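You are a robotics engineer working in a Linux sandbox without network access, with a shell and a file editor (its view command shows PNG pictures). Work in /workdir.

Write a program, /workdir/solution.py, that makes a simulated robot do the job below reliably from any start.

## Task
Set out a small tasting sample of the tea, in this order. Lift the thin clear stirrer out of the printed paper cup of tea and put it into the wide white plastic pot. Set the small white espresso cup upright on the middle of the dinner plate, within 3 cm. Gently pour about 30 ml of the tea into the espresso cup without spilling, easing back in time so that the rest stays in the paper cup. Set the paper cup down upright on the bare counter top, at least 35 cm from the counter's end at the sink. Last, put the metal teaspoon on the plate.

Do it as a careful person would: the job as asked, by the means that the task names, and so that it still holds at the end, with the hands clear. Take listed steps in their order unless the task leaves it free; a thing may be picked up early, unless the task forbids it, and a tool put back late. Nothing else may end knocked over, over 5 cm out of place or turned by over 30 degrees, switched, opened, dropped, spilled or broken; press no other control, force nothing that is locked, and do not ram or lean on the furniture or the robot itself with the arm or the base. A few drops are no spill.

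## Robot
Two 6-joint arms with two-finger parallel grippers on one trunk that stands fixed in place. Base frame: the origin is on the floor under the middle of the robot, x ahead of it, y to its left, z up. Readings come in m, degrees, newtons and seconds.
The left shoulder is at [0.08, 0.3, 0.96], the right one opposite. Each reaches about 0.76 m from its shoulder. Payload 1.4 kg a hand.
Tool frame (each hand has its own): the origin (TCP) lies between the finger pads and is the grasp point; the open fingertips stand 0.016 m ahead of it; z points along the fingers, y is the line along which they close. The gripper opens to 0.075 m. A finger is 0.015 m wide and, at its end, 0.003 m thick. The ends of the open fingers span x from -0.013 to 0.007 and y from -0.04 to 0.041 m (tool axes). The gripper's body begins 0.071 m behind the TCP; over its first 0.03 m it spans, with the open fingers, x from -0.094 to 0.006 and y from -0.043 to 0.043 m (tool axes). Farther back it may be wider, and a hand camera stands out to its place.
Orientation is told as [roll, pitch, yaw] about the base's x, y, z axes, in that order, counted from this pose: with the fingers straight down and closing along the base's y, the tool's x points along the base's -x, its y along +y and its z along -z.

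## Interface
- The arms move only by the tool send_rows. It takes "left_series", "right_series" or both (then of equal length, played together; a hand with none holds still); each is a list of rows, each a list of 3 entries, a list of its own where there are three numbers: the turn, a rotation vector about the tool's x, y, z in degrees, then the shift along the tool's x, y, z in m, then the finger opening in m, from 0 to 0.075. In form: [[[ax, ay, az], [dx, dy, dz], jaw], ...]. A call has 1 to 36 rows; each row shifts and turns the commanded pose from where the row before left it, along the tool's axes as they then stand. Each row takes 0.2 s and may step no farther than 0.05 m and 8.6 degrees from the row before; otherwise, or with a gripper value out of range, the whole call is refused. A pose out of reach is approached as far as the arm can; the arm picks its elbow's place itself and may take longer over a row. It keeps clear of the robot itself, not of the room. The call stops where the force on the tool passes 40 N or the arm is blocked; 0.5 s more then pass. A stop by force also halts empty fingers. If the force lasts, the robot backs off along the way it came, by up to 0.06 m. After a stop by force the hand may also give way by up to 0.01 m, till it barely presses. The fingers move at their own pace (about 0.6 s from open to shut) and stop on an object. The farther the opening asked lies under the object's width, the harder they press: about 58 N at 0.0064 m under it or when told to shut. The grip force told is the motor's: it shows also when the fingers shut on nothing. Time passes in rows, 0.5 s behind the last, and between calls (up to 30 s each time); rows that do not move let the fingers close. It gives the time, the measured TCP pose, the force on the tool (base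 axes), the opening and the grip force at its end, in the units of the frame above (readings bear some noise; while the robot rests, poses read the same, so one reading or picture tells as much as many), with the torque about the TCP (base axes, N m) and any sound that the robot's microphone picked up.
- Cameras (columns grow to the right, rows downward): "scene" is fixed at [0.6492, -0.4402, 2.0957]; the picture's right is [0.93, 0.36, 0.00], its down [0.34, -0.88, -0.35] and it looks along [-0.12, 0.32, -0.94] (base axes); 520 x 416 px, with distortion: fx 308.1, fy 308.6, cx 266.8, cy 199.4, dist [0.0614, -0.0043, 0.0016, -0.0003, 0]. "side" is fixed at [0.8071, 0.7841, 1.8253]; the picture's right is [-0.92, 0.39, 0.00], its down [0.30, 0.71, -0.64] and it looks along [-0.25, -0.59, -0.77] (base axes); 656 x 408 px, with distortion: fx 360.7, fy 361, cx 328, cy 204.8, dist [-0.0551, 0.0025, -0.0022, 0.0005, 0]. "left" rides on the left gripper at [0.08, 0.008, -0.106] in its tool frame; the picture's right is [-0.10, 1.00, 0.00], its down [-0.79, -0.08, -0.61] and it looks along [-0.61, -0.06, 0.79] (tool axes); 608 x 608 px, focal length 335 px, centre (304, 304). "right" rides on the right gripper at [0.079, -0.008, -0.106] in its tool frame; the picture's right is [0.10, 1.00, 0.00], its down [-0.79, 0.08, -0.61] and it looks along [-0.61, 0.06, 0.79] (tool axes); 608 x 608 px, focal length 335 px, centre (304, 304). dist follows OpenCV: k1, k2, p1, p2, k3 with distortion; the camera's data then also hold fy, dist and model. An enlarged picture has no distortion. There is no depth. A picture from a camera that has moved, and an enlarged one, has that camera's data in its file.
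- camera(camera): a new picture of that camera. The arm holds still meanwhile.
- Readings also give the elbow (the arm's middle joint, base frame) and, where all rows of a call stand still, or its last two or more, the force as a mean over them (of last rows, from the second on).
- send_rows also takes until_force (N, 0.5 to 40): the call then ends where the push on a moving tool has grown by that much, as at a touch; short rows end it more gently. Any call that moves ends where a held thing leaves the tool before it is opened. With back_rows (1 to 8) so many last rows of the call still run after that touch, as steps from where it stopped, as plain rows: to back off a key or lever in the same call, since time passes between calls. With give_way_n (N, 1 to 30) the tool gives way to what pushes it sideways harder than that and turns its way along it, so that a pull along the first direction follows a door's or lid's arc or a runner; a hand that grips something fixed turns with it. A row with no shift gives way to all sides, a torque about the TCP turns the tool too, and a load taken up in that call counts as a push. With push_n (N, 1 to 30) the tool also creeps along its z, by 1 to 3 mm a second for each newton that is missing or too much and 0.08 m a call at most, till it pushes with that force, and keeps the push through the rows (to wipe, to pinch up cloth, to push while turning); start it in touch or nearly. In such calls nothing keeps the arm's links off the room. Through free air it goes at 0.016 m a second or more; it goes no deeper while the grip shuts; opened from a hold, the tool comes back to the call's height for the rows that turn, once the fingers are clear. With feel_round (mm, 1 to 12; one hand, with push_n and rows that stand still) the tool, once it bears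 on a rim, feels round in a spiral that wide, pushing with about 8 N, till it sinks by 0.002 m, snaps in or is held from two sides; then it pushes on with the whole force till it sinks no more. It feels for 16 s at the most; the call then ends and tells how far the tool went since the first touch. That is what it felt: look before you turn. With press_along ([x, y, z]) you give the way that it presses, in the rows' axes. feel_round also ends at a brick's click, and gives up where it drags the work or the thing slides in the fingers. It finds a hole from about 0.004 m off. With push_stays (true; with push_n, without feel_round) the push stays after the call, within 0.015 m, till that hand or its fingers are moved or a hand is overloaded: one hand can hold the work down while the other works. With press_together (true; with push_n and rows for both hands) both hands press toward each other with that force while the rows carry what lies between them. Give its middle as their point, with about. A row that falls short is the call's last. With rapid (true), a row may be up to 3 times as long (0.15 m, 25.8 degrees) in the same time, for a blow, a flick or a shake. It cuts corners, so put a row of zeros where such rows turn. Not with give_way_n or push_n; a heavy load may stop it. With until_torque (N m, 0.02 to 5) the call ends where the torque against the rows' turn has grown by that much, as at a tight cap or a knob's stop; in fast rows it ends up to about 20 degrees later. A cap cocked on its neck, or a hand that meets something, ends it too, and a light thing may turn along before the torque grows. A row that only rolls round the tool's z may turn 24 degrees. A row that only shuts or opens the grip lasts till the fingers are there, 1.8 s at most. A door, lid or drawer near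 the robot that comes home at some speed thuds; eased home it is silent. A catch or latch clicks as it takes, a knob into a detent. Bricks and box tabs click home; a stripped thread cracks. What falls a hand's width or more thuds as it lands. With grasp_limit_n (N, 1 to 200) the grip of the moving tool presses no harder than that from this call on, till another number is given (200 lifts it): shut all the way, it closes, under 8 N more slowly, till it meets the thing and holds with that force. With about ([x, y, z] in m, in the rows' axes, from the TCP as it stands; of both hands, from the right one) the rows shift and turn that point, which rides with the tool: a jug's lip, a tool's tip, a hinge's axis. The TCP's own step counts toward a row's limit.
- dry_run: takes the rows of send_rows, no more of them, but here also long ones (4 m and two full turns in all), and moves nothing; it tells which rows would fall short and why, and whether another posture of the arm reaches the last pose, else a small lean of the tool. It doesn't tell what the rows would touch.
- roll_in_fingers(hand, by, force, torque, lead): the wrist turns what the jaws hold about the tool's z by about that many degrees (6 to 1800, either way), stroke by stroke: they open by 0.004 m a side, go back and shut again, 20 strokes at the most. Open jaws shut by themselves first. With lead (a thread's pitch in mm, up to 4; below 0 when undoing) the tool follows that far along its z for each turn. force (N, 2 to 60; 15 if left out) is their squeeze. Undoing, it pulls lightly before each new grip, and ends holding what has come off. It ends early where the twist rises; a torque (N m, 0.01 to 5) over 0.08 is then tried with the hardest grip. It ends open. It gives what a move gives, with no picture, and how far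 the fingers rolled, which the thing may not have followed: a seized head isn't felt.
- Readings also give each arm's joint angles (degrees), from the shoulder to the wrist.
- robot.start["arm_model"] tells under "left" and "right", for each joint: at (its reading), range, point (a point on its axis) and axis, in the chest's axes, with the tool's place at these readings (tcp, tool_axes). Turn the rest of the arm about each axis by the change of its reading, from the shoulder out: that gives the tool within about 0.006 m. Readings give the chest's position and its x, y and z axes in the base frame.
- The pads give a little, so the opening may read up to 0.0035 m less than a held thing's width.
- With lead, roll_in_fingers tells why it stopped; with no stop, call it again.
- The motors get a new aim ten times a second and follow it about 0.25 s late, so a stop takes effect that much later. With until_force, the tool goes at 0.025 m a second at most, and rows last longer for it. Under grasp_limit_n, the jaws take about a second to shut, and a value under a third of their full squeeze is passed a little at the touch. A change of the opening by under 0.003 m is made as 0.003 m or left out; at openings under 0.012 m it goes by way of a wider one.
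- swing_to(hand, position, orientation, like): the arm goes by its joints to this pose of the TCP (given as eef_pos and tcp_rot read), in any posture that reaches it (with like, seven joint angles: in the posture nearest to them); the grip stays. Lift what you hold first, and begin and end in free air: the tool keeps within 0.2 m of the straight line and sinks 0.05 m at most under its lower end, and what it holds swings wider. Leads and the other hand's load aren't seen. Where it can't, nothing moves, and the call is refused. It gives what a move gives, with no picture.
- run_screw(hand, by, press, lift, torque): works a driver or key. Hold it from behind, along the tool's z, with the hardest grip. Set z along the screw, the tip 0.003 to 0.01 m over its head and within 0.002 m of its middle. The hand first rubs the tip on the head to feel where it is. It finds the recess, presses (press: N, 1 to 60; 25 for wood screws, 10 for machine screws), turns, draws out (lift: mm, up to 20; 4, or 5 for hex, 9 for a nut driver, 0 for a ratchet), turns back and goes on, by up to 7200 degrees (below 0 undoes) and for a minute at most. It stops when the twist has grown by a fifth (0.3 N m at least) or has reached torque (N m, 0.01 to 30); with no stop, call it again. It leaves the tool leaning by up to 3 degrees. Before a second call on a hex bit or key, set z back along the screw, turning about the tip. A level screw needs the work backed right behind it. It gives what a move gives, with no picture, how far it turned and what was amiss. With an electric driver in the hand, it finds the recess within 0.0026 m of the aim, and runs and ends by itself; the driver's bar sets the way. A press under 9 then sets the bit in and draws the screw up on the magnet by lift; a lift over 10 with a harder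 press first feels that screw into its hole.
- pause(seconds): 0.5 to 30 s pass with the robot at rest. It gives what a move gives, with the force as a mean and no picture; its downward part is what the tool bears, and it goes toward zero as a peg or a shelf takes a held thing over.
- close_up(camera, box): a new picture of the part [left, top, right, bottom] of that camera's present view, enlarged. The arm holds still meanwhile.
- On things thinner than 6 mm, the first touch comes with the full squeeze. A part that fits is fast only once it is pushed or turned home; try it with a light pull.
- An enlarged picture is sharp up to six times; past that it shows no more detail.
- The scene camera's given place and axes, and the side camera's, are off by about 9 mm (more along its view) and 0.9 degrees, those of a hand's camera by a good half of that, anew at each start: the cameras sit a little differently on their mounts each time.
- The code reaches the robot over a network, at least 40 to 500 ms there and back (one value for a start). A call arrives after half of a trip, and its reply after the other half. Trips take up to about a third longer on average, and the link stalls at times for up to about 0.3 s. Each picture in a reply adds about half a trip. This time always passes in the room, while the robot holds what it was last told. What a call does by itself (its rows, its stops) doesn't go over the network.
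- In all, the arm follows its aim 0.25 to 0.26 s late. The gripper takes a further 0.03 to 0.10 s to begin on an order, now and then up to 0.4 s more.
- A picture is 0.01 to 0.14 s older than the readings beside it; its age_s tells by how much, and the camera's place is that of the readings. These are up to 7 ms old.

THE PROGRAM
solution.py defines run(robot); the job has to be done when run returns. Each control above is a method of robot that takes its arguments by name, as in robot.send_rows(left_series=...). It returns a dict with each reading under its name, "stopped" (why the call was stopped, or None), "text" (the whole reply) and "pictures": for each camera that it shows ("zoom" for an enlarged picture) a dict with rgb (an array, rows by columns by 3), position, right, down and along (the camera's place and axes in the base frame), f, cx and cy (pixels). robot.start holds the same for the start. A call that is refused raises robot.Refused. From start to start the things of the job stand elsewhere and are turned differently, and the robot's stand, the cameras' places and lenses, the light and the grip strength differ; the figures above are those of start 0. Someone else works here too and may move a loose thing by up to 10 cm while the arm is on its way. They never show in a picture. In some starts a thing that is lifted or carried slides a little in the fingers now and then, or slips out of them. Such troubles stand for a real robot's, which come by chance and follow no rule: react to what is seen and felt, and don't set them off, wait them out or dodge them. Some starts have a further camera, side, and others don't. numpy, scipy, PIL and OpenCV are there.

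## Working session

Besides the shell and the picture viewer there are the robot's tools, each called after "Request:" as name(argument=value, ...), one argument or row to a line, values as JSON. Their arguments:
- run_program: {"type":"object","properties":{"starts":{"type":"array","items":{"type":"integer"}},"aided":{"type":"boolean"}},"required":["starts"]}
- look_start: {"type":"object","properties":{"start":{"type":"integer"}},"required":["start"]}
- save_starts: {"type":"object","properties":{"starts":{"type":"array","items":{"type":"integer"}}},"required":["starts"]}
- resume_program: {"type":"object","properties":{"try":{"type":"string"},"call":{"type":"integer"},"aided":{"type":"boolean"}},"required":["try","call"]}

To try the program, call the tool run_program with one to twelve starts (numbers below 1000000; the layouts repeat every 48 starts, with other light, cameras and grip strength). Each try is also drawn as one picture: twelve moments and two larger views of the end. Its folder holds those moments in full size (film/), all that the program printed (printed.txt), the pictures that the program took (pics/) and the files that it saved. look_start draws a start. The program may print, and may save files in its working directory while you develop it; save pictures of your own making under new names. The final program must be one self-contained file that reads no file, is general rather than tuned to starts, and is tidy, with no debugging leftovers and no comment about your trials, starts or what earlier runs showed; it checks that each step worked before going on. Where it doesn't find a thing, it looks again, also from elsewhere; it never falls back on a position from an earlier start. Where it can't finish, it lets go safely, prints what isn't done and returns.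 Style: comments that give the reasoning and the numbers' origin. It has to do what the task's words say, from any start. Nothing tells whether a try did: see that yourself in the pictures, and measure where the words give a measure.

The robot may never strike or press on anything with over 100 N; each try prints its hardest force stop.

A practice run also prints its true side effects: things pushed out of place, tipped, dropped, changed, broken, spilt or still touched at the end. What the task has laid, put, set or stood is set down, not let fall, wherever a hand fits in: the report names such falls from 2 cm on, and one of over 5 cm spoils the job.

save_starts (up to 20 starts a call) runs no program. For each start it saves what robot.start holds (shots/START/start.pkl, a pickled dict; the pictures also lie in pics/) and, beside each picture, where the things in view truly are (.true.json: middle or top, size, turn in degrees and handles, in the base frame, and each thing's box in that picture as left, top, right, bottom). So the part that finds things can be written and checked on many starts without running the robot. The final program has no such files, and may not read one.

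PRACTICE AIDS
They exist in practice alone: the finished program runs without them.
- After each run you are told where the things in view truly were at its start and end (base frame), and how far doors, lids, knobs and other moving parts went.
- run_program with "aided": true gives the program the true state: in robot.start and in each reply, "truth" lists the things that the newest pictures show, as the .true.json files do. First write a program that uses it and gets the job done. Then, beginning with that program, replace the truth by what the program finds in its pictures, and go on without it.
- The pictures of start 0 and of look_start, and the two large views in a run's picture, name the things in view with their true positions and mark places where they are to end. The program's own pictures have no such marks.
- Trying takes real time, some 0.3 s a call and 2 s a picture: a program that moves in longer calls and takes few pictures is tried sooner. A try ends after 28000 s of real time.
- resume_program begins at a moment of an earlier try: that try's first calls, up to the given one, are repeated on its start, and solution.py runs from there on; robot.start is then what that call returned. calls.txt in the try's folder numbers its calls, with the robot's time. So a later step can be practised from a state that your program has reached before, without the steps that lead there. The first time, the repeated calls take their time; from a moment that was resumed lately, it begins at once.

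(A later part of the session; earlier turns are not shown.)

```bash
cd /workdir && cat src/e_plan.py
```

```text
# ---------------------------------------------------------------------------- the map and the planner

class Cell:
    """The robot, the map of the counter, and ways through it."""

    def __init__(self, robot):
        self.robot, self.readings = robot, robot.start
        self.misreading = Misreading()
        self.arms = [Arm(self, "right"), Arm(self, "left")]
        self.overhead = Overhead(self)
        self.plate, self.pot, self.cup, self.espresso = Plate(), Pot(), PaperCup(), EspressoCup()
        self.spoon, self.stirrer = Spoon(), Stirrer()
        self.front, self.end = 0.0, -9.0   # the counter's edges, once seen
        self.bare = None                   # rows of x, y and the radius of bare counter there

    def call(self, control, **arguments):
        reply = getattr(self.robot, control)(**arguments)
        if "left_eef_pos" in reply:
            self.readings = reply
        return reply

    def holder(self, thing):
        return next((arm for arm in self.arms if arm.load is thing), None)

    def nearest_arm(self, thing):
        return min(self.arms, key=lambda arm: np.linalg.norm(arm.root - thing.place))

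    def standing(self):
        things = self.plate, self.pot, self.cup, self.espresso, self.spoon, self.stirrer
        return [t for t in things if t.pose is not None and not self.holder(t)]

    def landmarks(self):
        return [t for t in self.standing() if t.seen and t not in (self.spoon, self.stirrer)]

    # -- weighing poses

    def in_the_way(self, arm):
        """The other arm's balls, if it has a load; an empty one is parked."""
        return [ball for other in self.arms if other is not arm and other.load is not None
                for ball in other.balls(other.pose, other.jaw, other.grip)]

    def gap(self, arm, balls, skip=None):
        """The least distance of each set of this arm's balls from the counter and what stands or is held over it."""
        x, y, z, r = np.moveaxis(balls, -1, 0)
        # Past the counter's end come the sink's rim, 5 cm higher, and farther on a pan 15 cm high.
        floor = COUNTER + np.interp(self.end - y, [0.02, 0.05, 0.13, 0.17], [0, 0.06, 0.06, 0.17]) * (x + r > self.front)
        if self.plate.pose is not None:
            floor = np.maximum(floor, self.plate.surface(balls[..., :3], 0.7 * r))
        gaps = z - r - floor + 0.012 * ((r > 0.0015) & (r < 0.005))   # the fingertips may touch down
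        posts = [post for t in self.standing() if t is not skip for post in t.posts()]
        posts += [(*ball[:2], ball[3] + 0.03, ball[2] + ball[3] + 0.03) for ball in self.in_the_way(arm)]
        for px, py, radius, top in posts:
            beside = np.maximum(np.hypot(x - px, y - py) - radius, 0)
            gaps = np.minimum(gaps, np.hypot(beside, np.maximum(z - top, 0)) - r)
        return gaps.min(-1)

    def strain(self, arm, tools, opening, skip=None, grips=None, load=None):
        """A cost for each row of tool poses (... x k x 4 x 4): infinite where one is out of reach or
        collides, about 1 where it only just works, near 0 with 25 mm or degrees to spare."""
        joints, slack = arm.solve(tools)
        cost, reached = np.full(slack.shape[:-1], np.inf), slack.min(-1) > 1
        if reached.any():
            grips = None if grips is None else np.broadcast_to(grips, tools.shape)[reached]
            gap = self.gap(arm, arm.balls(tools[reached], opening, grips, load), skip).min(-1)
            bent = ((joints[reached][..., 4:] - [90, 0]) / 140) ** 2   # a straight wrist errs least
            # Within 5 mm of full stretch, the elbow's friction reads as a force of 25 N and more.
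            spare = slack[reached].min(-1)
            cost[reached] = (np.exp(-spare / 12) + 3 * np.exp(-spare / 2.5) + bent.sum(-1).max(-1)
                             + np.where(gap > 0, np.exp(-gap / 0.006), np.inf))
        return cost

    def access(self, arm, thing, tools, opening, rise, glide=0.0):
        """The cost of coming and going at these grasps with open fingers, and of lifting from them."""
        back, up = thing.approach
        ways = [backed(tools, share * back, share * up) for share in (0, 0.5, 1)] + [backed(tools, glide, rise)]
        return self.strain(arm, np.stack(ways, -3), opening, thing)

    def placing(self, thing, poses, costs, rise):
        """A function that weighs setting the thing down at each of the poses, for an arm and its grips."""
        def weigh(arm, grips):
            tools = poses[:, None] @ np.linalg.inv(grips)
            return costs[:, None] + self.access(arm, thing, tools, thing.parting, rise, thing.glide)

        return weigh

    def best_grasp(self, thing, weigh, rise):
        """The cost, arm, tool pose and grip that best suit both taking the thing and what `weigh` has to follow."""
        tools, grips, costs = thing.grasps()
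        best = np.inf, None, None, None
        for arm in self.arms:
            cost = costs + self.access(arm, thing, tools, thing.opening, rise)
            able = np.isfinite(cost)
            if able.any():
                distinct, which = np.unique(grips[able].round(6), axis=0, return_inverse=True)
                cost[able] += weigh(arm, distinct).min(0)[which.ravel()]
                k = cost.argmin()
                best = min(best, (cost[k], arm, tools[k], grips[k]), key=lambda plan: plan[0])
        return best

    def bare_spots(self, room):
        """Places with this much bare counter around them that are clear of the things as they now stand."""
        spots = self.bare[self.bare[:, 2] > room]
        for thing in self.standing():
            reach = 0.07 if thing is self.spoon else thing.radius
            spots = spots[np.linalg.norm(spots[:, :2] - thing.place[:2], axis=1) > reach + room]
        spots = spots[spots[:, 0] < self.plate.place[0]]   # farther back the tall clutter begins
        return np.c_[spots[:, :2], np.full(len(spots), COUNTER)], 0.5 * np.exp((room - spots[:, 2]) / 0.015)

    def stopovers(self, thing, weigh, rise):
        """Poses on the counter, each with the cost of taking the thing anew there and finishing."""
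        spots, crowded = self.bare_spots(0.075 if thing is self.spoon else 0.055)
        near = np.argsort(np.linalg.norm(spots - (thing.place + self.plate.place) / 2, axis=1))[:150:3]
        k, angle = combinations(near, np.arange(0, 360, 15))
        poses, (_, grips, costs) = rigid(about(2, angle), spots[k.astype(int)]), thing.grasps()
        onward = np.full(len(poses), np.inf)
        for arm in self.arms:
            finish = costs + weigh(arm, grips).min(0)
            good = [g for g in np.argsort(finish)[:6] if np.isfinite(finish[g])]
            if good:
                taking = self.placing(thing, poses, crowded[k.astype(int)], rise)(arm, grips[good])
                onward = np.minimum(onward, (taking + finish[good]).min(1))
        return poses[np.isfinite(onward)], onward[np.isfinite(onward)]

    # -- travelling

    def travel(self, arm, goal):
        """Takes the lowest way to the goal that keeps 25 mm from everything, as far as its ends allow."""
        start, ways = arm.pose, []
        for lift, pull in zip(*combinations([0, 0.025, 0.05, 0.09, 0.14, 0.2, 0.28], [0, 0.06, 0.12])):
            top = min(start[2, 3], goal[2, 3]) + lift
            a, b = (shifted(p, max(top - p[2, 3], 0) * UP - pull * (top > p[2, 3]) * heading(arm.azimuth_of(p[:3, 3])))
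                    for p in (start, goal))
            for across in (arm.around, arm.by_joints):
                path = np.concatenate([straight(start, a, 5)[:-1], across(a, b, 24), straight(b, goal, 5)[1:]])
                joints, slack = arm.solve(path)
                if slack.min() < min(2, slack[0], slack[-1]) - 0.01 or np.abs(np.diff(joints, axis=0)).max() > 30:
                    continue
                if isinstance(arm.load, Vessel) and tilt_of(path @ arm.grip).max() > tilt_of(start @ arm.grip) + 12:
                    continue
                gap = self.gap(arm, arm.balls(path, arm.jaw, arm.grip))
                allowed = [gap[k] + 0.25 * np.linalg.norm(path[:, :3, 3] - path[k, :3, 3], axis=1) for k in (0, -1)]
                ways.append(((gap - np.minimum(np.minimum(*allowed), 0.025)).min(), path))
            if ways and max(way[0] for way in ways) > -0.004:
                break
        spare, path = max(ways, key=lambda way: min(way[0], -0.004), default=(-1, None))
        if spare < -0.018:
            raise Trouble(f"no clear way for the {arm.side} arm")
        arm.go(path, *((0.12, 25) if isinstance(arm.load, Vessel) else (0.2, 38)))

    def vantage(self, arm, tool, back, up):
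        """A pose with room around it, as nearly as can be this far back and up from the tool pose."""
        less, more = combinations([0, 0.02, 0.04, 0.07, 0.1], [-0.03, -0.015, 0, 0.02, 0.04, 0.07])
        poses = backed(tool, (back - less)[:, None], (up + more)[:, None])
        cost = self.strain(arm, poses[:, None], arm.jaw, grips=arm.grip) + 4 * np.hypot(less, more)
        return poses[cost.argmin()]

    def rest(self, arm):
        """Raises an empty hand over the things and swings it out to its side, off the counter."""
        parked = arm.facing(-70.0 * arm.sign, 0.33, COUNTER + 0.23, 65)
        if np.linalg.norm(arm.pose[:3, 3] - parked[:3, 3]) > 0.05:
            if arm.pose[2, 3] < COUNTER + 0.13:
                arm.slide(self.vantage(arm, arm.pose, 0.01, COUNTER + 0.15 - arm.pose[2, 3]), 0.15)
            arm.jaw = OPEN
            self.travel(arm, parked)

    def step_aside(self, arm, thing, margin):
        """Takes a loaded hand, over the counter, out of the lines in which the scene camera and the other hand see the thing."""
        swing, inward = combinations(np.arange(-50, 51, 5.0), np.arange(-0.04, 0.33, 0.02))
        table = rigid(about(2, swing), arm.root) @ rigid(place=-arm.root)
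        poses = table @ shifted(arm.pose, 0.01 * UP - inward[:, None] * heading(arm.azimuth_of(arm.pose[:3, 3])))
        other = next(other for other in self.arms if other is not arm)
        sights = [self.overhead.lens.eye - thing.place] + [other.root + UP - thing.place] * (arm.load is self.cup)
        balls = arm.balls(poses, arm.jaw, arm.grip)
        clear = np.min([np.linalg.norm(np.cross(balls[..., :3] - thing.place, unit(sight)), axis=-1) - balls[..., 3]
                        for sight in sights], axis=(0, 2))
        cost = (self.strain(arm, poses[:, None], arm.jaw, grips=arm.grip) + (poses[:, 0, 3] < self.front + 0.05)
                + 60 * np.maximum(thing.radius + margin - clear, 0)
                + 2 * np.linalg.norm(poses[:, :3, 3] - arm.pose[:3, 3], axis=1))
        self.travel(arm, poses[cost.argmin()])

    # -- finding things

    def may_stand(self, thing, place):
        """Whether a place is on the plate or the counter's free front, and not taken by another vessel."""
        if thing is self.plate or not self.plate.seen:
            return True
        distance = {t: np.linalg.norm((place - t.place)[:2]) / t.radius for t in self.landmarks() if t is not thing}
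        on_counter = 0.01 < place[0] - self.front < (0.37 if thing is self.spoon else 0.6) and place[1] > self.end + 0.01
        return (distance.pop(self.plate) < 1 or on_counter) and min(distance.values(), default=1) >= 1

    def confirm(self, thing, guesses, least, view=None):
        """Whether the thing shows that much likeness at one of the guesses; if so, the map takes over the best."""
        best = least, None, None
        for guess in guesses:
            if thing is self.plate and self.overhead.correction is None:
                self.overhead.gauge(thing, guess)
            if thing is not self.plate and self.plate.seen:
                guess = rigid(guess[:3, :3], [*guess[:2, 3], self.plate.surface(guess[:3, 3])])
            picture = view or self.overhead.close_up(guess[:3, 3] + 0.03 * UP, 2 * thing.radius + 0.06)
            look = *thing.examine(picture, guess), picture
            self.note("examine", None, picture, thing.edges(picture.eye, look[1]), thing, *look[:2])  # DEBUG
            best = max(best, look, key=lambda b: b[0])
            if best[0] > thing.sure:
                break
        if best[1] is None:
            return False
        _, thing.pose, thing.view = best
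        if thing is self.espresso:
            thing.pose = rigid(about(2, handle_bearing(thing.view, thing)), thing.place)
        return True

    def search(self, thing, thorough):
        """Looks for the thing all over the counter: in a plain picture, in enlargements, then through the hands."""
        def found_in(chart, view=None):
            guesses = [(score, pose) for score, pose in peaks(chart, thing, 15) if self.may_stand(thing, pose[:3, 3])]
            for score, guess in guesses[:4]: self.note("peak", None, chart, None, thing, score, guess)  # DEBUG
            guesses = [pose for score, pose in guesses[:4] if score > 0.25] + [thing.pose] * (thing.pose is not None)
            return self.confirm(thing, guesses, thing.likely, view)

        if thing is not self.spoon and found_in(self.overhead.chart()):   # the spoon is too thin for that chart
            return True
        if thing is self.plate or not self.plate.seen:
            return found_in(self.overhead.fine_chart((0.25, -0.8), (0.95, 0.6), 0.002))
        low, high = (self.front - 0.05, self.end - 0.05), (self.plate.place[0] + 0.15, self.end + 0.55)
        farther = (low[0], high[1] - 0.15), (high[0], high[1] + 0.35)
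        if any(found_in(self.overhead.fine_chart(*part)) for part in ((low, high), farther)):
            return True
        for arm, side in [(arm, side) for arm in self.arms for side in (0.6, 0.15) if thorough]:
            self.calibrate(arm)
            self.travel(arm, arm.facing(arm.azimuth_of(np.array([0.55, -side * arm.sign, 0])), 0.33, COUNTER + 0.27, 62))
            view = arm.picture()
            arm.sight(view)
            view = arm.past_fingers(view)
            self.rest(arm)
            if found_in(from_above([view], low, farther[1], 0.0011), view):
                return True
        return False

    def locate(self, things, thorough=True):
        """Brings the map up to date on these things: first where they were, and failing that anywhere."""
        for thing in things:
            thing.seen = thing.pose is not None and self.confirm(thing, [thing.pose], thing.sure)
        for thing in things:
            thing.seen = thing.seen or self.search(thing, thorough)

    def lookout(self, arm, place):
        """The cost and tool pose from which the hand's camera best looks down on the place, at about 52 degrees.
        For a far place the hand has to roll, which brings the camera up from under it."""
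        aside, radius, height, pitch, roll = combinations(
            np.arange(-20, 21, 5), np.arange(0.3, 0.76, 0.04), np.arange(0.2, 0.5, 0.04), np.arange(0, 81, 10),
            [-100, -70, 0, 70, 100])
        tools = arm.facing(arm.azimuth_of(place) + aside, radius[:, None], COUNTER + height[:, None], pitch)
        tools = tools @ rigid(about(2, roll))
        back = unit(carry(tools, CAMERA[None])[:, 0] - place)
        right, down, along = CAMERA_AXES @ np.einsum("nji,nj->in", tools[:, :3, :3], -back)
        slope = np.degrees(np.arcsin(back[:, 2]))
        # The picture reaches to 0.9, and its lower half shows the fingers. Farther back the tall clutter begins.
        good = (np.abs(right) < 0.65 * along) & (np.abs(down + 0.35 * along) < 0.3 * along)
        good &= (np.abs(slope - 52) < 11) & (tools[:, 0, 3] < self.front + 0.3)
        for *middle, size in self.in_the_way(arm):
            good &= np.linalg.norm(np.cross(middle - place, back), axis=1) > size + 0.04
        cost = np.full(len(tools), np.inf)
        cost[good] = self.strain(arm, tools[good, None], OPEN) + ((slope[good] - 52) / 12) ** 2 + height[good]
        return cost.min(), arm, tools[cost.argmin()]

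    def look_into(self, vessel):
        """A close-up of the vessel from aslant, through an empty hand, and the vessel as it lies in it; or None."""
        mouth = vessel.place + (vessel.height - 0.02) * UP
        cost, arm, tool = min((self.lookout(arm, mouth) for arm in self.arms if arm.load is None), key=lambda t: t[0])
        if np.isinf(cost):
            return None
        self.note("lookout", arm, None, None, vessel, (cost, *tool[:3, 3], np.degrees(np.arcsin(unit(carry(tool, CAMERA[None])[0] - mouth)[2])), arm.solve(tool)[0][5]), None)  # DEBUG
        self.travel(arm, tool)
        view, seen, share = arm.picture(), copy.copy(vessel), 0
        if arm.sight(view).fits:
            view = arm.past_fingers(view)
            zoom = np.linalg.norm(mouth - view.eye) / view.focal[0] / 0.0004   # the shapes are true to 0.5 mm
            seen.view = arm.past_fingers(arm.picture(view.box(view.project(mouth), zoom)))
            share, seen.pose = vessel.examine(seen.view, vessel.pose)
            self.note("examine", None, seen.view, seen.edges(seen.view.eye), vessel, share, seen.pose)  # DEBUG
        self.rest(arm)
        return seen if share > vessel.likely else None

    def calibrate(self, arm):
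        """The arm's first look: from high up, at all the things. Its readings may be 6 degrees off, the map 3 cm."""
        if arm.calibrated:
            return
        middle = np.mean([t.place for t in self.landmarks()], axis=0)
        for aside, pitch in ((0, 48), (15, 40), (-15, 56)):
            arm.jaw = OPEN
            self.travel(arm, arm.facing(arm.azimuth_of(middle) + aside, 0.36, COUNTER + 0.25, pitch))
            with suppress(Trouble):
                if arm.sight(arm.picture()).fits:
                    return
        raise Trouble(f"the {arm.side} hand's camera does not find the things")
```

```bash
cd /workdir && cat src/a_vision.py src/b_things.py
```

```text
import copy
from collections import namedtuple
from contextlib import suppress

import cv2
import numpy as np
from scipy.spatial.transform import Rotation

# ---------------------------------------------------------------------------- geometry
# Lengths are in metres, angles in degrees. A pose is a 4 x 4 matrix; most functions
# also take stacks of them, so that thousands of candidates are weighed at once.

UP = np.array([0.0, 0.0, 1.0])
COUNTER = 0.85                              # height of the counter top over the floor
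FINGERS_DOWN = np.diag([-1.0, 1.0, -1.0])   # the tool's axes at roll = pitch = yaw = 0


class Trouble(Exception):
    """A step went wrong in a way that a fresh look and another attempt may mend."""


def unit(v):
    return v / np.linalg.norm(v, axis=-1, keepdims=True)


def turn(rotvec):
    """Rotation matrices from rotation vectors in radians."""
    rotvec = np.asarray(rotvec, float)
    return Rotation.from_rotvec(rotvec.reshape(-1, 3)).as_matrix().reshape(rotvec.shape + (3,))


def rotvec_of(matrix):
    return Rotation.from_matrix(matrix.reshape(-1, 3, 3)).as_rotvec().reshape(matrix.shape[:-1])


def about(axis, degrees):
    """Rotation matrices about the x (0), y (1) or z (2) axis."""
    return turn(np.radians(degrees)[..., None] * np.eye(3)[axis])


def heading(degrees):
    a = np.radians(degrees)
    return np.stack([np.cos(a), np.sin(a), 0 * a], -1)


def bearing(v):
    return np.degrees(np.arctan2(v[..., 1], v[..., 0]))


def wrap(degrees):
    return (degrees + 180) % 360 - 180


def rigid(rotation=np.eye(3), place=np.zeros(3)):
    place = np.asarray(place, float)
    pose = np.zeros(np.broadcast_shapes(rotation.shape[:-2], place.shape[:-1]) + (4, 4))
    pose[..., :3, :3], pose[..., :3, 3], pose[..., 3, 3] = rotation, place, 1
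    return pose


def shifted(pose, by):
    return rigid(pose[..., :3, :3], pose[..., :3, 3] + by)


def carry(pose, points):
    """Points (n x 3) of a pose's own frame in the frame that the pose is told in."""
    return points @ np.swapaxes(pose[..., :3, :3], -1, -2) + pose[..., None, :3, 3]


def pointing(azimuth, pitch):
    """Tool axes with the fingers `pitch` under the horizontal and closing level."""
    return about(2, azimuth) @ about(1, np.asarray(pitch) - 90.0) @ FINGERS_DOWN


def tilt_of(pose):
    return np.degrees(np.arccos(np.clip(pose[..., 2, 2], -1, 1)))


def turn_between(a, b):
    return np.degrees(np.linalg.norm(rotvec_of(a[:3, :3].T @ b[:3, :3])))


def combinations(*choices):
    """Every combination of the choices, as one flat array for each."""
    return [g.ravel() for g in np.meshgrid(*[np.asarray(c, float) for c in choices], indexing="ij")]


# ---------------------------------------------------------------------------- pictures

class View:
    """A picture with its camera. `clear` is zero where the picture is not to be used."""

    def __init__(self, picture):
        self.rgb = picture["rgb"]
        self.size = np.array(self.rgb.shape[1::-1])
        self.eye = np.asarray(picture["position"], float)
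        self.axes = np.array([picture["right"], picture["down"], picture["along"]], float)
        self.focal = np.array([picture["f"], picture.get("fy", picture["f"])], float)
        self.centre = np.array([picture["cx"], picture["cy"]], float) - 0.5   # to pixel indices
        self.dist = picture.get("dist")
        lab = cv2.cvtColor(self.rgb.astype(np.float32) / 255, cv2.COLOR_RGB2Lab)
        self.lab = cv2.GaussianBlur(lab, (0, 0), 0.8)
        self.clear = np.ones(self.rgb.shape[:2], np.float32)

    def moved(self, pose):
        """The same picture with its camera told in another frame."""
        other = copy.copy(self)
        other.eye = pose[:3, :3] @ self.eye + pose[:3, 3]
        other.axes = self.axes @ pose[:3, :3].T
        return other

    def project(self, points):
        c = (points - self.eye) @ self.axes.T
        xy = np.clip(c[..., :2] / np.maximum(c[..., 2:], 1e-4), -3, 3)
        if self.dist is not None:
            k1, k2, p1, p2, k3 = self.dist
            x, y = xy[..., 0], xy[..., 1]
            r2 = np.minimum(x * x + y * y, 2)
            k = 1 + r2 * (k1 + r2 * (k2 + r2 * k3))
            xy = np.stack([x * k + 2 * p1 * x * y + p2 * (r2 + 2 * x * x),
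                           y * k + 2 * p2 * x * y + p1 * (r2 + 2 * y * y)], -1)
        return xy * self.focal + self.centre

    def on_level(self, px, height):
        """Where the rays through these pixels of an undistorted picture meet a level plane."""
        rays = np.insert((px - self.centre) / self.focal, 2, 1, axis=-1) @ self.axes
        return self.eye + rays * (height - self.eye[2]) / rays[..., 2:]

    def box(self, middle, zoom):
        """The part of the picture around a pixel that is to be enlarged so many times."""
        half = self.size / zoom / 2
        middle = np.clip(middle, half, self.size - half)
        return np.r_[middle - half, middle + half].round().astype(int).tolist()

    def without(self, *hulls, rim=3):
        """The same picture with the convex hull of each point set, plus `rim` pixels, masked."""
        other = copy.copy(self)
        other.clear = self.clear.copy()
        for points in hulls:
            points = points[(points - self.eye) @ self.axes[2] > 0.01]
            if len(points) > 2:
                hull = cv2.convexHull(self.project(points).round().astype(np.int32))
                cv2.fillConvexPoly(other.clear, hull, 0)
                cv2.polylines(other.clear, [hull], True, 0, 2 * rim + 1)
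        return other


def sample(image, px):
    """Bilinear values of the image at pixel places (... x n x 2); zero outside it."""
    rows = px.reshape(-1, px.shape[-2], 2).astype(np.float32)
    step = 30000   # cv2.remap takes under 32768 rows
    out = [cv2.remap(image, rows[k:k + step], None, cv2.INTER_LINEAR) for k in range(0, len(rows), step)]
    return np.concatenate(out).reshape(px.shape[:-1] + image.shape[2:])


# An outline is a pair of arrays: points, and the direction of the edge at each of them.

def join(outlines):
    return tuple(np.concatenate(part) for part in zip(*outlines))


def placed(outline, pose):
    return carry(pose, outline[0]), outline[1] @ np.swapaxes(pose[..., :3, :3], -1, -2)


def circle(radius, height, count):
    radial = heading((np.arange(count) + 0.5) * 360 / count)
    return radius * radial + height * UP, np.cross(UP, radial)


def polyline(corners, counts):
    parts = []
    for a, b, n in zip(corners[:-1], corners[1:], counts):
        share = (np.arange(n)[:, None] + 0.5) / n
        parts.append((a + share * (b - a), unit(b - a) + 0 * share))
    return join(parts)


def band(line, half_width, eye):
    """The two edges of a thin rod along the outline `line`, as seen from `eye`."""
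    points, along = line
    side = half_width * unit(np.cross(along, eye - points))
    return np.concatenate([points + side, points - side], -2), np.concatenate([along, along], -2)


def pixel_normals(view, outline):
    px = view.project(outline[0])
    along = unit(view.project(outline[0] + 1e-4 * outline[1]) - px + 1e-12)
    return px, along[..., ::-1] * [1, -1]


def doubled(v):
    """Directions as doubled angles, so that light-on-dark and dark-on-light edges agree."""
    return np.stack([v[..., 0] ** 2 - v[..., 1] ** 2, 2 * v[..., 0] * v[..., 1]], -1)


def edge_field(view, blur):
    """The edges' doubled directions. Their length saturates at about one Lab unit a pixel,
    so a faint true edge counts like a loud one."""
    lab = cv2.GaussianBlur(view.lab, (0, 0), blur)
    slope = np.stack([cv2.Sobel(lab, -1, dx, 1 - dx, scale=blur / 8) for dx in (1, 0)], -1)
    return doubled(slope).sum(2) * (view.clear / ((slope ** 2).sum((2, 3)) + 1.0))[..., None]


def agreement(view, field, outline):
    """How well each point of the outline lies on an edge that runs its way (-1 to 1)."""
    px, normal = pixel_normals(view, outline)
    return (sample(field, px) * doubled(normal)).sum(-1)


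def edge_match(view, field, outline, shifts):
    """The mean agreement of the outline when moved by each of the (small) shifts."""
    across = doubled(pixel_normals(view, outline)[1])
    scores = [(sample(field, view.project(outline[0] + part[:, None])) * across).sum(-1).mean(-1)
              for part in np.array_split(shifts, len(shifts) // 4000 + 1)]
    return np.concatenate(scores)


def nearest_edges(view, px, normal, reach):
    """Offset and weight of the likeliest edge within `reach` pixels across each outline point."""
    grid = px[:, None] + np.arange(-reach - 2, reach + 3.0)[:, None] * normal[:, None]
    side = 1.5 * normal[:, None, ::-1] * [1, -1]
    lab = sum(sample(view.lab, grid + k * side) for k in (-1, 0, 1)) / 3
    clear = np.minimum(sample(view.clear, grid + side), sample(view.clear, grid - side)) > 0.99
    step = np.linalg.norm(lab[:, 2:] - lab[:, :-2], axis=-1) / 2 * (clear[:, 2:] & clear[:, :-2])
    before, here, after = step[:, :-2], step[:, 1:-1], step[:, 2:]
    offsets = np.arange(-reach, reach + 1.0)
    worth = (here > before) * (here >= after) * (before > 0) * (after > 0) * here ** 2 / (here ** 2 + 1)
    best = np.argmax(worth * np.exp(-(offsets / reach) ** 2), axis=1)
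    i = np.arange(len(px)), best
    fine = 0.5 * (before[i] - after[i]) / np.minimum(before[i] - 2 * here[i] + after[i], -1e-6)
    seen = clear[:, reach + 2]
    return offsets[best] + np.clip(fine, -0.5, 0.5), worth[i] * seen, seen


Fit = namedtuple("Fit", "x found seen doubt")


def fit(view, outline_at, start, spread, reaches=(6, 4, 3, 2, 2)):
    """Finds the x, expected within about `spread` of zero, that lays outline_at(x) on the edges.

    Also tells how well each point found its edge (0 to 1), which points were in sight, and
    the covariance that is left, in units of the spread.
    """
    x, spread = np.array(start, float), np.asarray(spread, float)
    for reach in reaches:
        px, normal = pixel_normals(view, outline_at(x))
        offset, weight, seen = nearest_edges(view, px, normal, reach)
        slope = np.stack([((view.project(outline_at(x + d)[0]) - px) * normal).sum(1)
                          for d in 0.01 * np.diag(spread)], 1) / 0.01
        z = np.zeros(len(x))
        for _ in range(6):
            # Neighbouring points share their errors, so each counts as a quarter of a one-pixel reading.
            w = 0.25 * weight / (1 + ((offset - slope @ z) / (0.35 * reach)) ** 2) ** 2
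            doubt = np.linalg.inv((slope.T * w) @ slope + np.eye(len(x)))
            z = doubt @ ((slope.T * w) @ offset - x / spread)
        x = x + z * spread
    return Fit(x, weight * (np.abs(offset - slope @ z) < 1.5), seen, doubt)


def rough_fit(view, outline_at, spread):
    """A start for `fit`, sought over 3.5 times the spread.

    Only a few blends of the unknowns shift the outline by much. A lattice over those is tried,
    as coarse and blurred as need be, and then ever finer ones around its best points.
    """
    spread = np.asarray(spread, float)
    px, normal = pixel_normals(view, outline_at(0 * spread))
    motions = np.stack([view.project(outline_at(d)[0]) - px for d in 0.01 * np.diag(spread)]) / 0.01
    _, sizes, blends = np.linalg.svd((motions * normal).sum(-1).T / np.sqrt(len(px)), full_matrices=False)
    few = slice(None, None, len(px) // 200 + 1)
    px, across, motions = px[few], doubled(normal[few]), np.tensordot(blends, motions[:, few], 1)
    step = 1.3   # pixels
    while np.prod(2 * (3.5 * sizes // step) + 1) > 50000:
        step *= 1.15
    best, counts = np.zeros((1, len(sizes))), 3.5 * sizes // step
    while step > 0.9:
        lattice = np.stack(combinations(*[np.arange(-n, n + 1) * step / size for n, size in zip(counts, sizes)]), 1)
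        tries, field = (best[:, None] + lattice).reshape(-1, len(sizes)), edge_field(view, 0.7 * step)
        match = np.concatenate([np.tensordot(sample(field, px + np.tensordot(part, motions, 1)), across, 2)
                                for part in np.array_split(tries, len(tries) // 4000 + 1)]) / len(px)
        best = tries[np.argsort(0.003 * (tries ** 2).sum(1) - match)[:40]]
        step /= 2
        counts = (2 * sizes > step).astype(int)
    return best[0] @ blends * spread


def box_of_shifts(view, across, step, depth=0.0, depth_step=1.0):
    """Shifts on a grid in the camera's axes."""
    side = np.arange(-round(across / step), round(across / step) + 1) * step
    deep = np.arange(-round(depth / depth_step), round(depth / depth_step) + 1) * depth_step
    return np.stack(combinations(side, side, deep), 1) @ view.axes


# ---------------------------------------------------------------------------- the things
# Shapes were measured in enlarged pictures and agree with the things' overall sizes to 1 mm.
# A thing's own frame has its origin under its middle, z up; `pose` is where it is believed to be.

FINGERTIP = np.array([0.007, 0.0, 0.016])   # the corner that is lowest when the fingers slant down
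NEARBY = np.stack(combinations(*[np.arange(-15, 16) * 0.001] * 2, [0]), 1)   # the shifts that a close look tries


class Thing:
    name, pose = "", None
    radius = 0.0      # of the circle that it fills on the counter
    turns = (0.0,)    # the turns about z that a search has to try
    hull = None       # points whose convex hull encloses it
    seen = False      # whether the last look found it,
    view = None       # and in which close-up
    likely, sure = 0.52, 0.6   # the likeness that will do, and that ends a search; look-alikes reach 0.45

    opening, parting = 0.075, 0.075   # between the fingers on the way in, and on the way out
    shut, squeeze = 0.0, 20           # the opening asked and the newtons allowed in the grip
    widths = (-1, 1)                  # what such a grip can read
    approach = (0.0, 0.0)             # how far back and up from the grasp the last straight move begins
    glide = 0.0                       # how far back it hovers before it is set down, which saves reach

    @property
    def place(self):
        return self.pose[:3, 3]

    def outline(self, eye):
        """Its edges in its own frame, as seen from `eye` in that frame."""
        raise NotImplementedError

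    def edges(self, eye, pose=None):
        """Its edges in the room, as seen from `eye`."""
        pose = self.pose if pose is None else pose
        return placed(self.outline(pose[:3, :3].T @ (eye - pose[:3, 3])), pose)

    def sign(self):
        """Outlines that show from every side and all have to be there, for searching the counter."""
        return [self.outline(UP)]

    def examine(self, view, guess):
        """Its likeness near the guess in a close-up, which is the share of its edges found, and its pose there."""
        match = edge_match(view, edge_field(view, 1.0), self.edges(view.eye, guess), NEARBY)
        near = shifted(guess, NEARBY[match.argmax()])
        points, along = self.edges(view.eye, near)
        x, found, *_ = fit(view, lambda x: (points + [*x, 0], along), [0, 0], [0.005, 0.005], (3, 2, 2))
        return found.mean(), shifted(near, [*x, 0])

    def grasps(self):
        """Tool poses that can take it, its pose in the tool's frame after each, and a cost for each."""
        raise NotImplementedError

    def landings(self, grip):
        """The grips to reckon with when it is set down from this one, and a cost for each."""
        return grip[None], 0.0

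    def posts(self):
        """Upright cylinders (x, y, radius, top) that enclose it where it stands."""
        return [(x, y, 0.006, z) for x, y, z in carry(self.pose, self.hull)]


class Vessel(Thing):
    """A round vessel; `profile` lists (outer radius, height) from its foot to its rim."""
    profile = None
    wall = 0.0        # the rim's thickness
    inset = 0.0       # how far within the profile its hollow lies,
    floor = 0.003     # and how high that begins
    give = 0.0        # the share by which each newton of grip narrows it

    def __init__(self):
        self.radius, self.height = self.profile[-1]
        self.hull = np.vstack([circle(self.inside(z) + self.inset, z, 16)[0] for z in np.linspace(0, self.height, 9)])

    def inside(self, height):
        return np.interp(height, self.profile[:, 1], self.profile[:, 0]) - self.inset

    def holds(self, level, tilt=0.0):
        """Millilitres under a level surface that meets the wall's low side at this height."""
        z, step = np.linspace(self.floor, level, 400, retstep=True)
        r = self.inside(z)
        # Each slice is wet beyond a chord, whose distance from the axis shrinks toward the floor.
        chord = np.clip((self.inside(level) - (level - z) / np.tan(np.radians(tilt) + 1e-9)) / r, -1, 1)
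        return 1e6 * step * (r * r * (np.arccos(chord) - chord * np.sqrt(1 - chord ** 2))).sum()

    def tilt_that_leaves(self, millilitres):
        tilts = np.arange(85.0, 0, -1)
        return np.interp(millilitres, [self.holds(self.height, t) for t in tilts], tilts)

    def outline(self, eye):
        steps = np.diff(self.profile, axis=0)
        normals = np.vstack([[0, -1], unit(np.c_[steps[:, 1], -steps[:, 0]]), [0, 1]])
        parts = []
        for k, (r, z) in enumerate(self.profile):
            points, along = circle(r, z, int(r / 0.0005))   # a point every 3 mm
            out = np.cross(along, UP)
            below, above = (((n[0] * out + n[1] * UP) * (eye - points)).sum(1) > 0 for n in normals[k:k + 2])
            if k == len(steps):
                # On the near side the rim shows against the inside, so its inner edge is the clear one.
                points = points - self.wall * out * (below & above)[:, None]
                shows = below | above
            else:
                shows = below != above
                parts += self.flanks(eye, k, normals[k + 1])
            parts.append((points[shows], along[shows]))
        return join(parts)

    def flanks(self, eye, k, normal):
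        """The two lines along which the view grazes the wall between rings k and k + 1."""
        (r0, z0), (r1, z1) = self.profile[k:k + 2]
        cos = (normal[0] * r0 - normal[1] * (eye[2] - z0)) / (normal[0] * np.hypot(*eye[:2]) + 1e-9)
        if abs(cos) >= 1:
            return []
        lines = [np.array([r0 * out + z0 * UP, r1 * out + z1 * UP])
                 for out in heading(bearing(eye) + np.array([1, -1]) * np.degrees(np.arccos(cos)))]
        return [polyline(ends, [int(np.linalg.norm(np.cross(ends[1] - ends[0], unit(eye))) / 0.003) + 1])
                for ends in lines]

    def sign(self):
        return [circle(self.radius, self.height, 72)]

    def shows(self, points, eye):
        """Which points in or over it an eye above sees clear of the rim."""
        over_rim = points[..., 2] - self.place[2] - self.height
        at_rim = points - (eye - points) * (over_rim / (eye - points)[..., 2])[..., None]
        out = np.linalg.norm((at_rim - self.place)[..., :2], axis=-1) - self.radius
        return (out < -self.wall - 0.0015) | ((out > 0.0015) & (over_rim > 0))

    def landings(self, grip):
        """Once it has swung between the pads, it may have to land on an edge of its foot.
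        From 12 degrees it drops flat by 5 mm; it would topple at 30."""
        lean = np.arange(-12, 13, 3.0)
        edge = self.profile[0, 0] * np.abs(np.sin(np.radians(lean)))
        return rigid(about(1, lean) @ grip[:3, :3], grip[:3, 3] - edge[:, None] * grip[:3, 2]), (lean / 5) ** 2

    def posts(self):
        return [(*self.place[:2], self.radius, self.place[2] + self.height)]


class Pot(Vessel):
    name, profile, wall, inset = "plastic pot", np.array([(0.036, 0), (0.0452, 0.0615)]), 0.0025, 0.0025


class PaperCup(Vessel):
    name, profile, wall, inset = "paper cup", np.array([(0.0234, 0), (0.0348, 0.0884)]), 0.0008, 0.0022
    give = 0.0097
    # It is 64.5 mm wide at the pads and yields 1.6 N a millimetre, so 56 mm asks for about 11 N.
    shut, widths, approach = 0.056, (0.05, 0.068), (0.065, 0.01)

    def grasps(self):
        """From the side, with the fingers flat enough to leave the front of the rim free to pour.
        The flatter grasp is higher up, for the camera under the hand. Its x then points ahead."""
        azimuth, pitch = combinations(np.arange(0, 360, 7.5), [25, 30])
        own = rigid(pointing(0.0, pitch), [-0.006, 0, 0] + np.interp(pitch, [25, 30], [0.057, 0.052])[:, None] * UP)
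        return rigid(about(2, azimuth), self.place) @ own, np.linalg.inv(own), 0.3 * (pitch < 30)


class EspressoCup(Vessel):
    """Its handle, 7 mm thick, lies along its own x and reaches 51 mm from the axis."""
    name, wall, inset = "espresso cup", 0.0034, 0.0039
    profile = np.array([(0.0176, 0), (0.0278, 0.0204), (0.0308, 0.0556)])
    handle = polyline(np.array([[0.033, 0, 0.0455], [0.042, 0, 0.0465], [0.0475, 0, 0.039],
                                [0.0455, 0, 0.027], [0.037, 0, 0.02]]), [6, 5, 4, 3])
    widths, approach, glide = (0.052, 0.064), (0.045, 0.035), 0.015

    def grasps(self):
        """Round its body, with the handle between the fingers or well ahead of their tips."""
        azimuth, pitch = combinations(np.r_[-48:49:6, 156:205:6], [28, 32, 37, 43, 50])
        height = np.interp(pitch, [28, 37], [0.048, 0.04])
        own = rigid(pointing(azimuth, pitch), height[:, None] * UP - 0.004 * heading(azimuth))
        near_finger = np.where(azimuth < 90, azimuth / 48, (azimuth - 180) / 24)
        return self.pose @ own, np.linalg.inv(own), 0.3 * near_finger ** 4 + 0.1 * ((pitch - 38) / 10) ** 2

    def posts(self):
        return super().posts() + [(*(self.place + out * self.pose[:3, 0])[:2], 0.005, self.place[2] + 0.05)
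                                  for out in (0.036, 0.046)]


class Plate(Thing):
    name, radius, height = "dinner plate", 0.12, 0.024
    floor = 0.005   # height of its flat middle
    hull = circle(radius, 0.02, 24)[0]

    def outline(self, eye):
        """Its edge and both sides of the blue line."""
        return join([circle(0.1197, 0.0201, 120), circle(0.1113, 0.0195, 70), circle(0.1073, 0.0191, 70)])

    def surface(self, points, radius=0.0):
        """How high it stands within `radius` of these points: flat out to 72 mm, then a raised border."""
        out = np.linalg.norm((points - self.place)[..., :2], axis=-1)
        out = np.clip(self.radius, out - radius, out + radius)
        return COUNTER + np.interp(out, [0.072, 0.088, 0.12, 0.125], [self.floor, 0.017, 0.023, 0])

    def posts(self):
        return []


class Spoon(Thing):
    """140 mm long with its bowl toward its own x; the handle arches up to the neck."""
    name, radius, turns = "teaspoon", 0.02, np.arange(0, 360, 6.0)
    side = np.array([[-0.07, 0.002, 0.003], [-0.066, 0.0045, 0.003], [-0.045, 0.0045, 0.002],
                     [-0.02, 0.0037, 0.007], [0.0, 0.003, 0.011], [0.022, 0.0023, 0.013]])
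    bowl = heading(np.arange(-160, 161, 20.0)) @ [[0.0225, 0, -0.002], [0, 0.0145, 0], [0, 0, 0]] + [0.0475, 0, 0.0095]
    hull = np.vstack([side, side * [1, -1, 1], bowl[::2], [[0.0475, 0, 0.0]]])
    opening, parting, widths, approach, glide = 0.034, 0.022, (0.001, 0.012), (0.01, 0.04), 0.01
    likely, sure = 0.38, 0.5   # it mirrors the counter, so stretches of its edge fade

    def sign(self):
        return [join([polyline(self.side * [1, y, 1], [1, 10, 12, 10, 10]) for y in (1, -1)]),
                polyline(self.bowl, [3] * 16)]

    def outline(self, eye):
        return join(self.sign())

    def examine(self, view, guess):
        """Straight edges abound, so handle and bowl are judged apart and both have to agree.
        On the plate's border it lies rolled."""
        parts, field, tries = self.sign(), edge_field(view, 1.0), []
        rolls = [0, -16, 16, -32, 32] if guess[2, 3] > COUNTER else [0]
        for angle, roll in zip(*combinations(np.arange(-8, 9, 2), rolls)):
            turned = guess @ rigid(about(2, angle) @ about(0, roll))
            match = np.prod([np.maximum(edge_match(view, field, placed(part, turned), NEARBY), 0) for part in parts], 0)
            tries.append((np.sqrt(match.max()), shifted(turned, NEARBY[match.argmax()])))
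        likeness, near = max(tries, key=lambda t: t[0])

        def pose_at(x):
            return rigid(about(2, x[2]) @ near[:3, :3], near[:3, 3] + [x[0], x[1], 0])

        pose = pose_at(fit(view, lambda x: placed(join(parts), pose_at(x)), np.zeros(3), [0.003, 0.003, 2], (3, 2, 2)).x)
        return likeness, rigid(about(2, bearing(pose[:3, 0])), pose[:3, 3])

    def grasps(self):
        """Near its balance, from either end, with the fingertips down on the counter. Fingers that
        come askew turn it into line as they shut, so its grip is the same as without."""
        end, along, askew, pitch = combinations([0, 180], [-0.004, -0.02], [-30, -15, 0, 15, 30], [40, 45, 52, 60, 70, 80])
        pinch, axes = along[:, None] * [1, 0, 0], pointing(end, pitch)
        own = rigid(axes, -axes @ FINGERTIP - 0.003 * heading(end))
        return (self.pose @ rigid(about(2, askew), pinch) @ own, np.linalg.inv(shifted(own, pinch)),
                0.1 * ((pitch - 60) / 20) ** 2 + 0.6 * (askew / 30) ** 2 + 0.3 * (along < -0.01))


class Stirrer(Thing):
    """A strip 115 x 6 x 2 mm. Its origin is its foot, its z runs along it, its y lies level."""
    name, length = "stirrer", 0.115
    hull = np.linspace(0, length, 13)[:, None] * UP
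    opening, parting, squeeze, approach = 0.07, 0.025, 15, (0.05, 0.03)
    vessel = None     # what it stands in

    def grasps(self):
        """By its top, over the cup's mouth, about the way that it leans. Fingers that come askew
        meet over its foot and sweep its top along the rim, so that the foot does not shove the cup."""
        askew, pitch = combinations(np.arange(-45, 46, 7.5), [20, 28, 35, 45])
        azimuth, slant = bearing(self.pose[:3, 2]) + askew, tilt_of(self.pose)
        sweep = self.length * np.sin(np.radians(slant)) * np.sin(np.radians(askew))
        excess = sweep - np.clip(sweep, -0.022, 0.022)   # the open fingers have to pass it with 13 mm to spare
        held = rigid(about(2, azimuth) @ about(1, slant), self.place - excess[:, None] * heading(azimuth + 90))
        pinch = held[:, :3, 3] + (self.length - 0.003) * held[:, :3, 2] - 0.004 * heading(azimuth)
        tools = rigid(pointing(azimuth, pitch), pinch)
        return tools, np.linalg.inv(tools) @ held, 0.8 * (askew / 45) ** 2 + 0.2 * ((pitch - 35) / 15) ** 2
```

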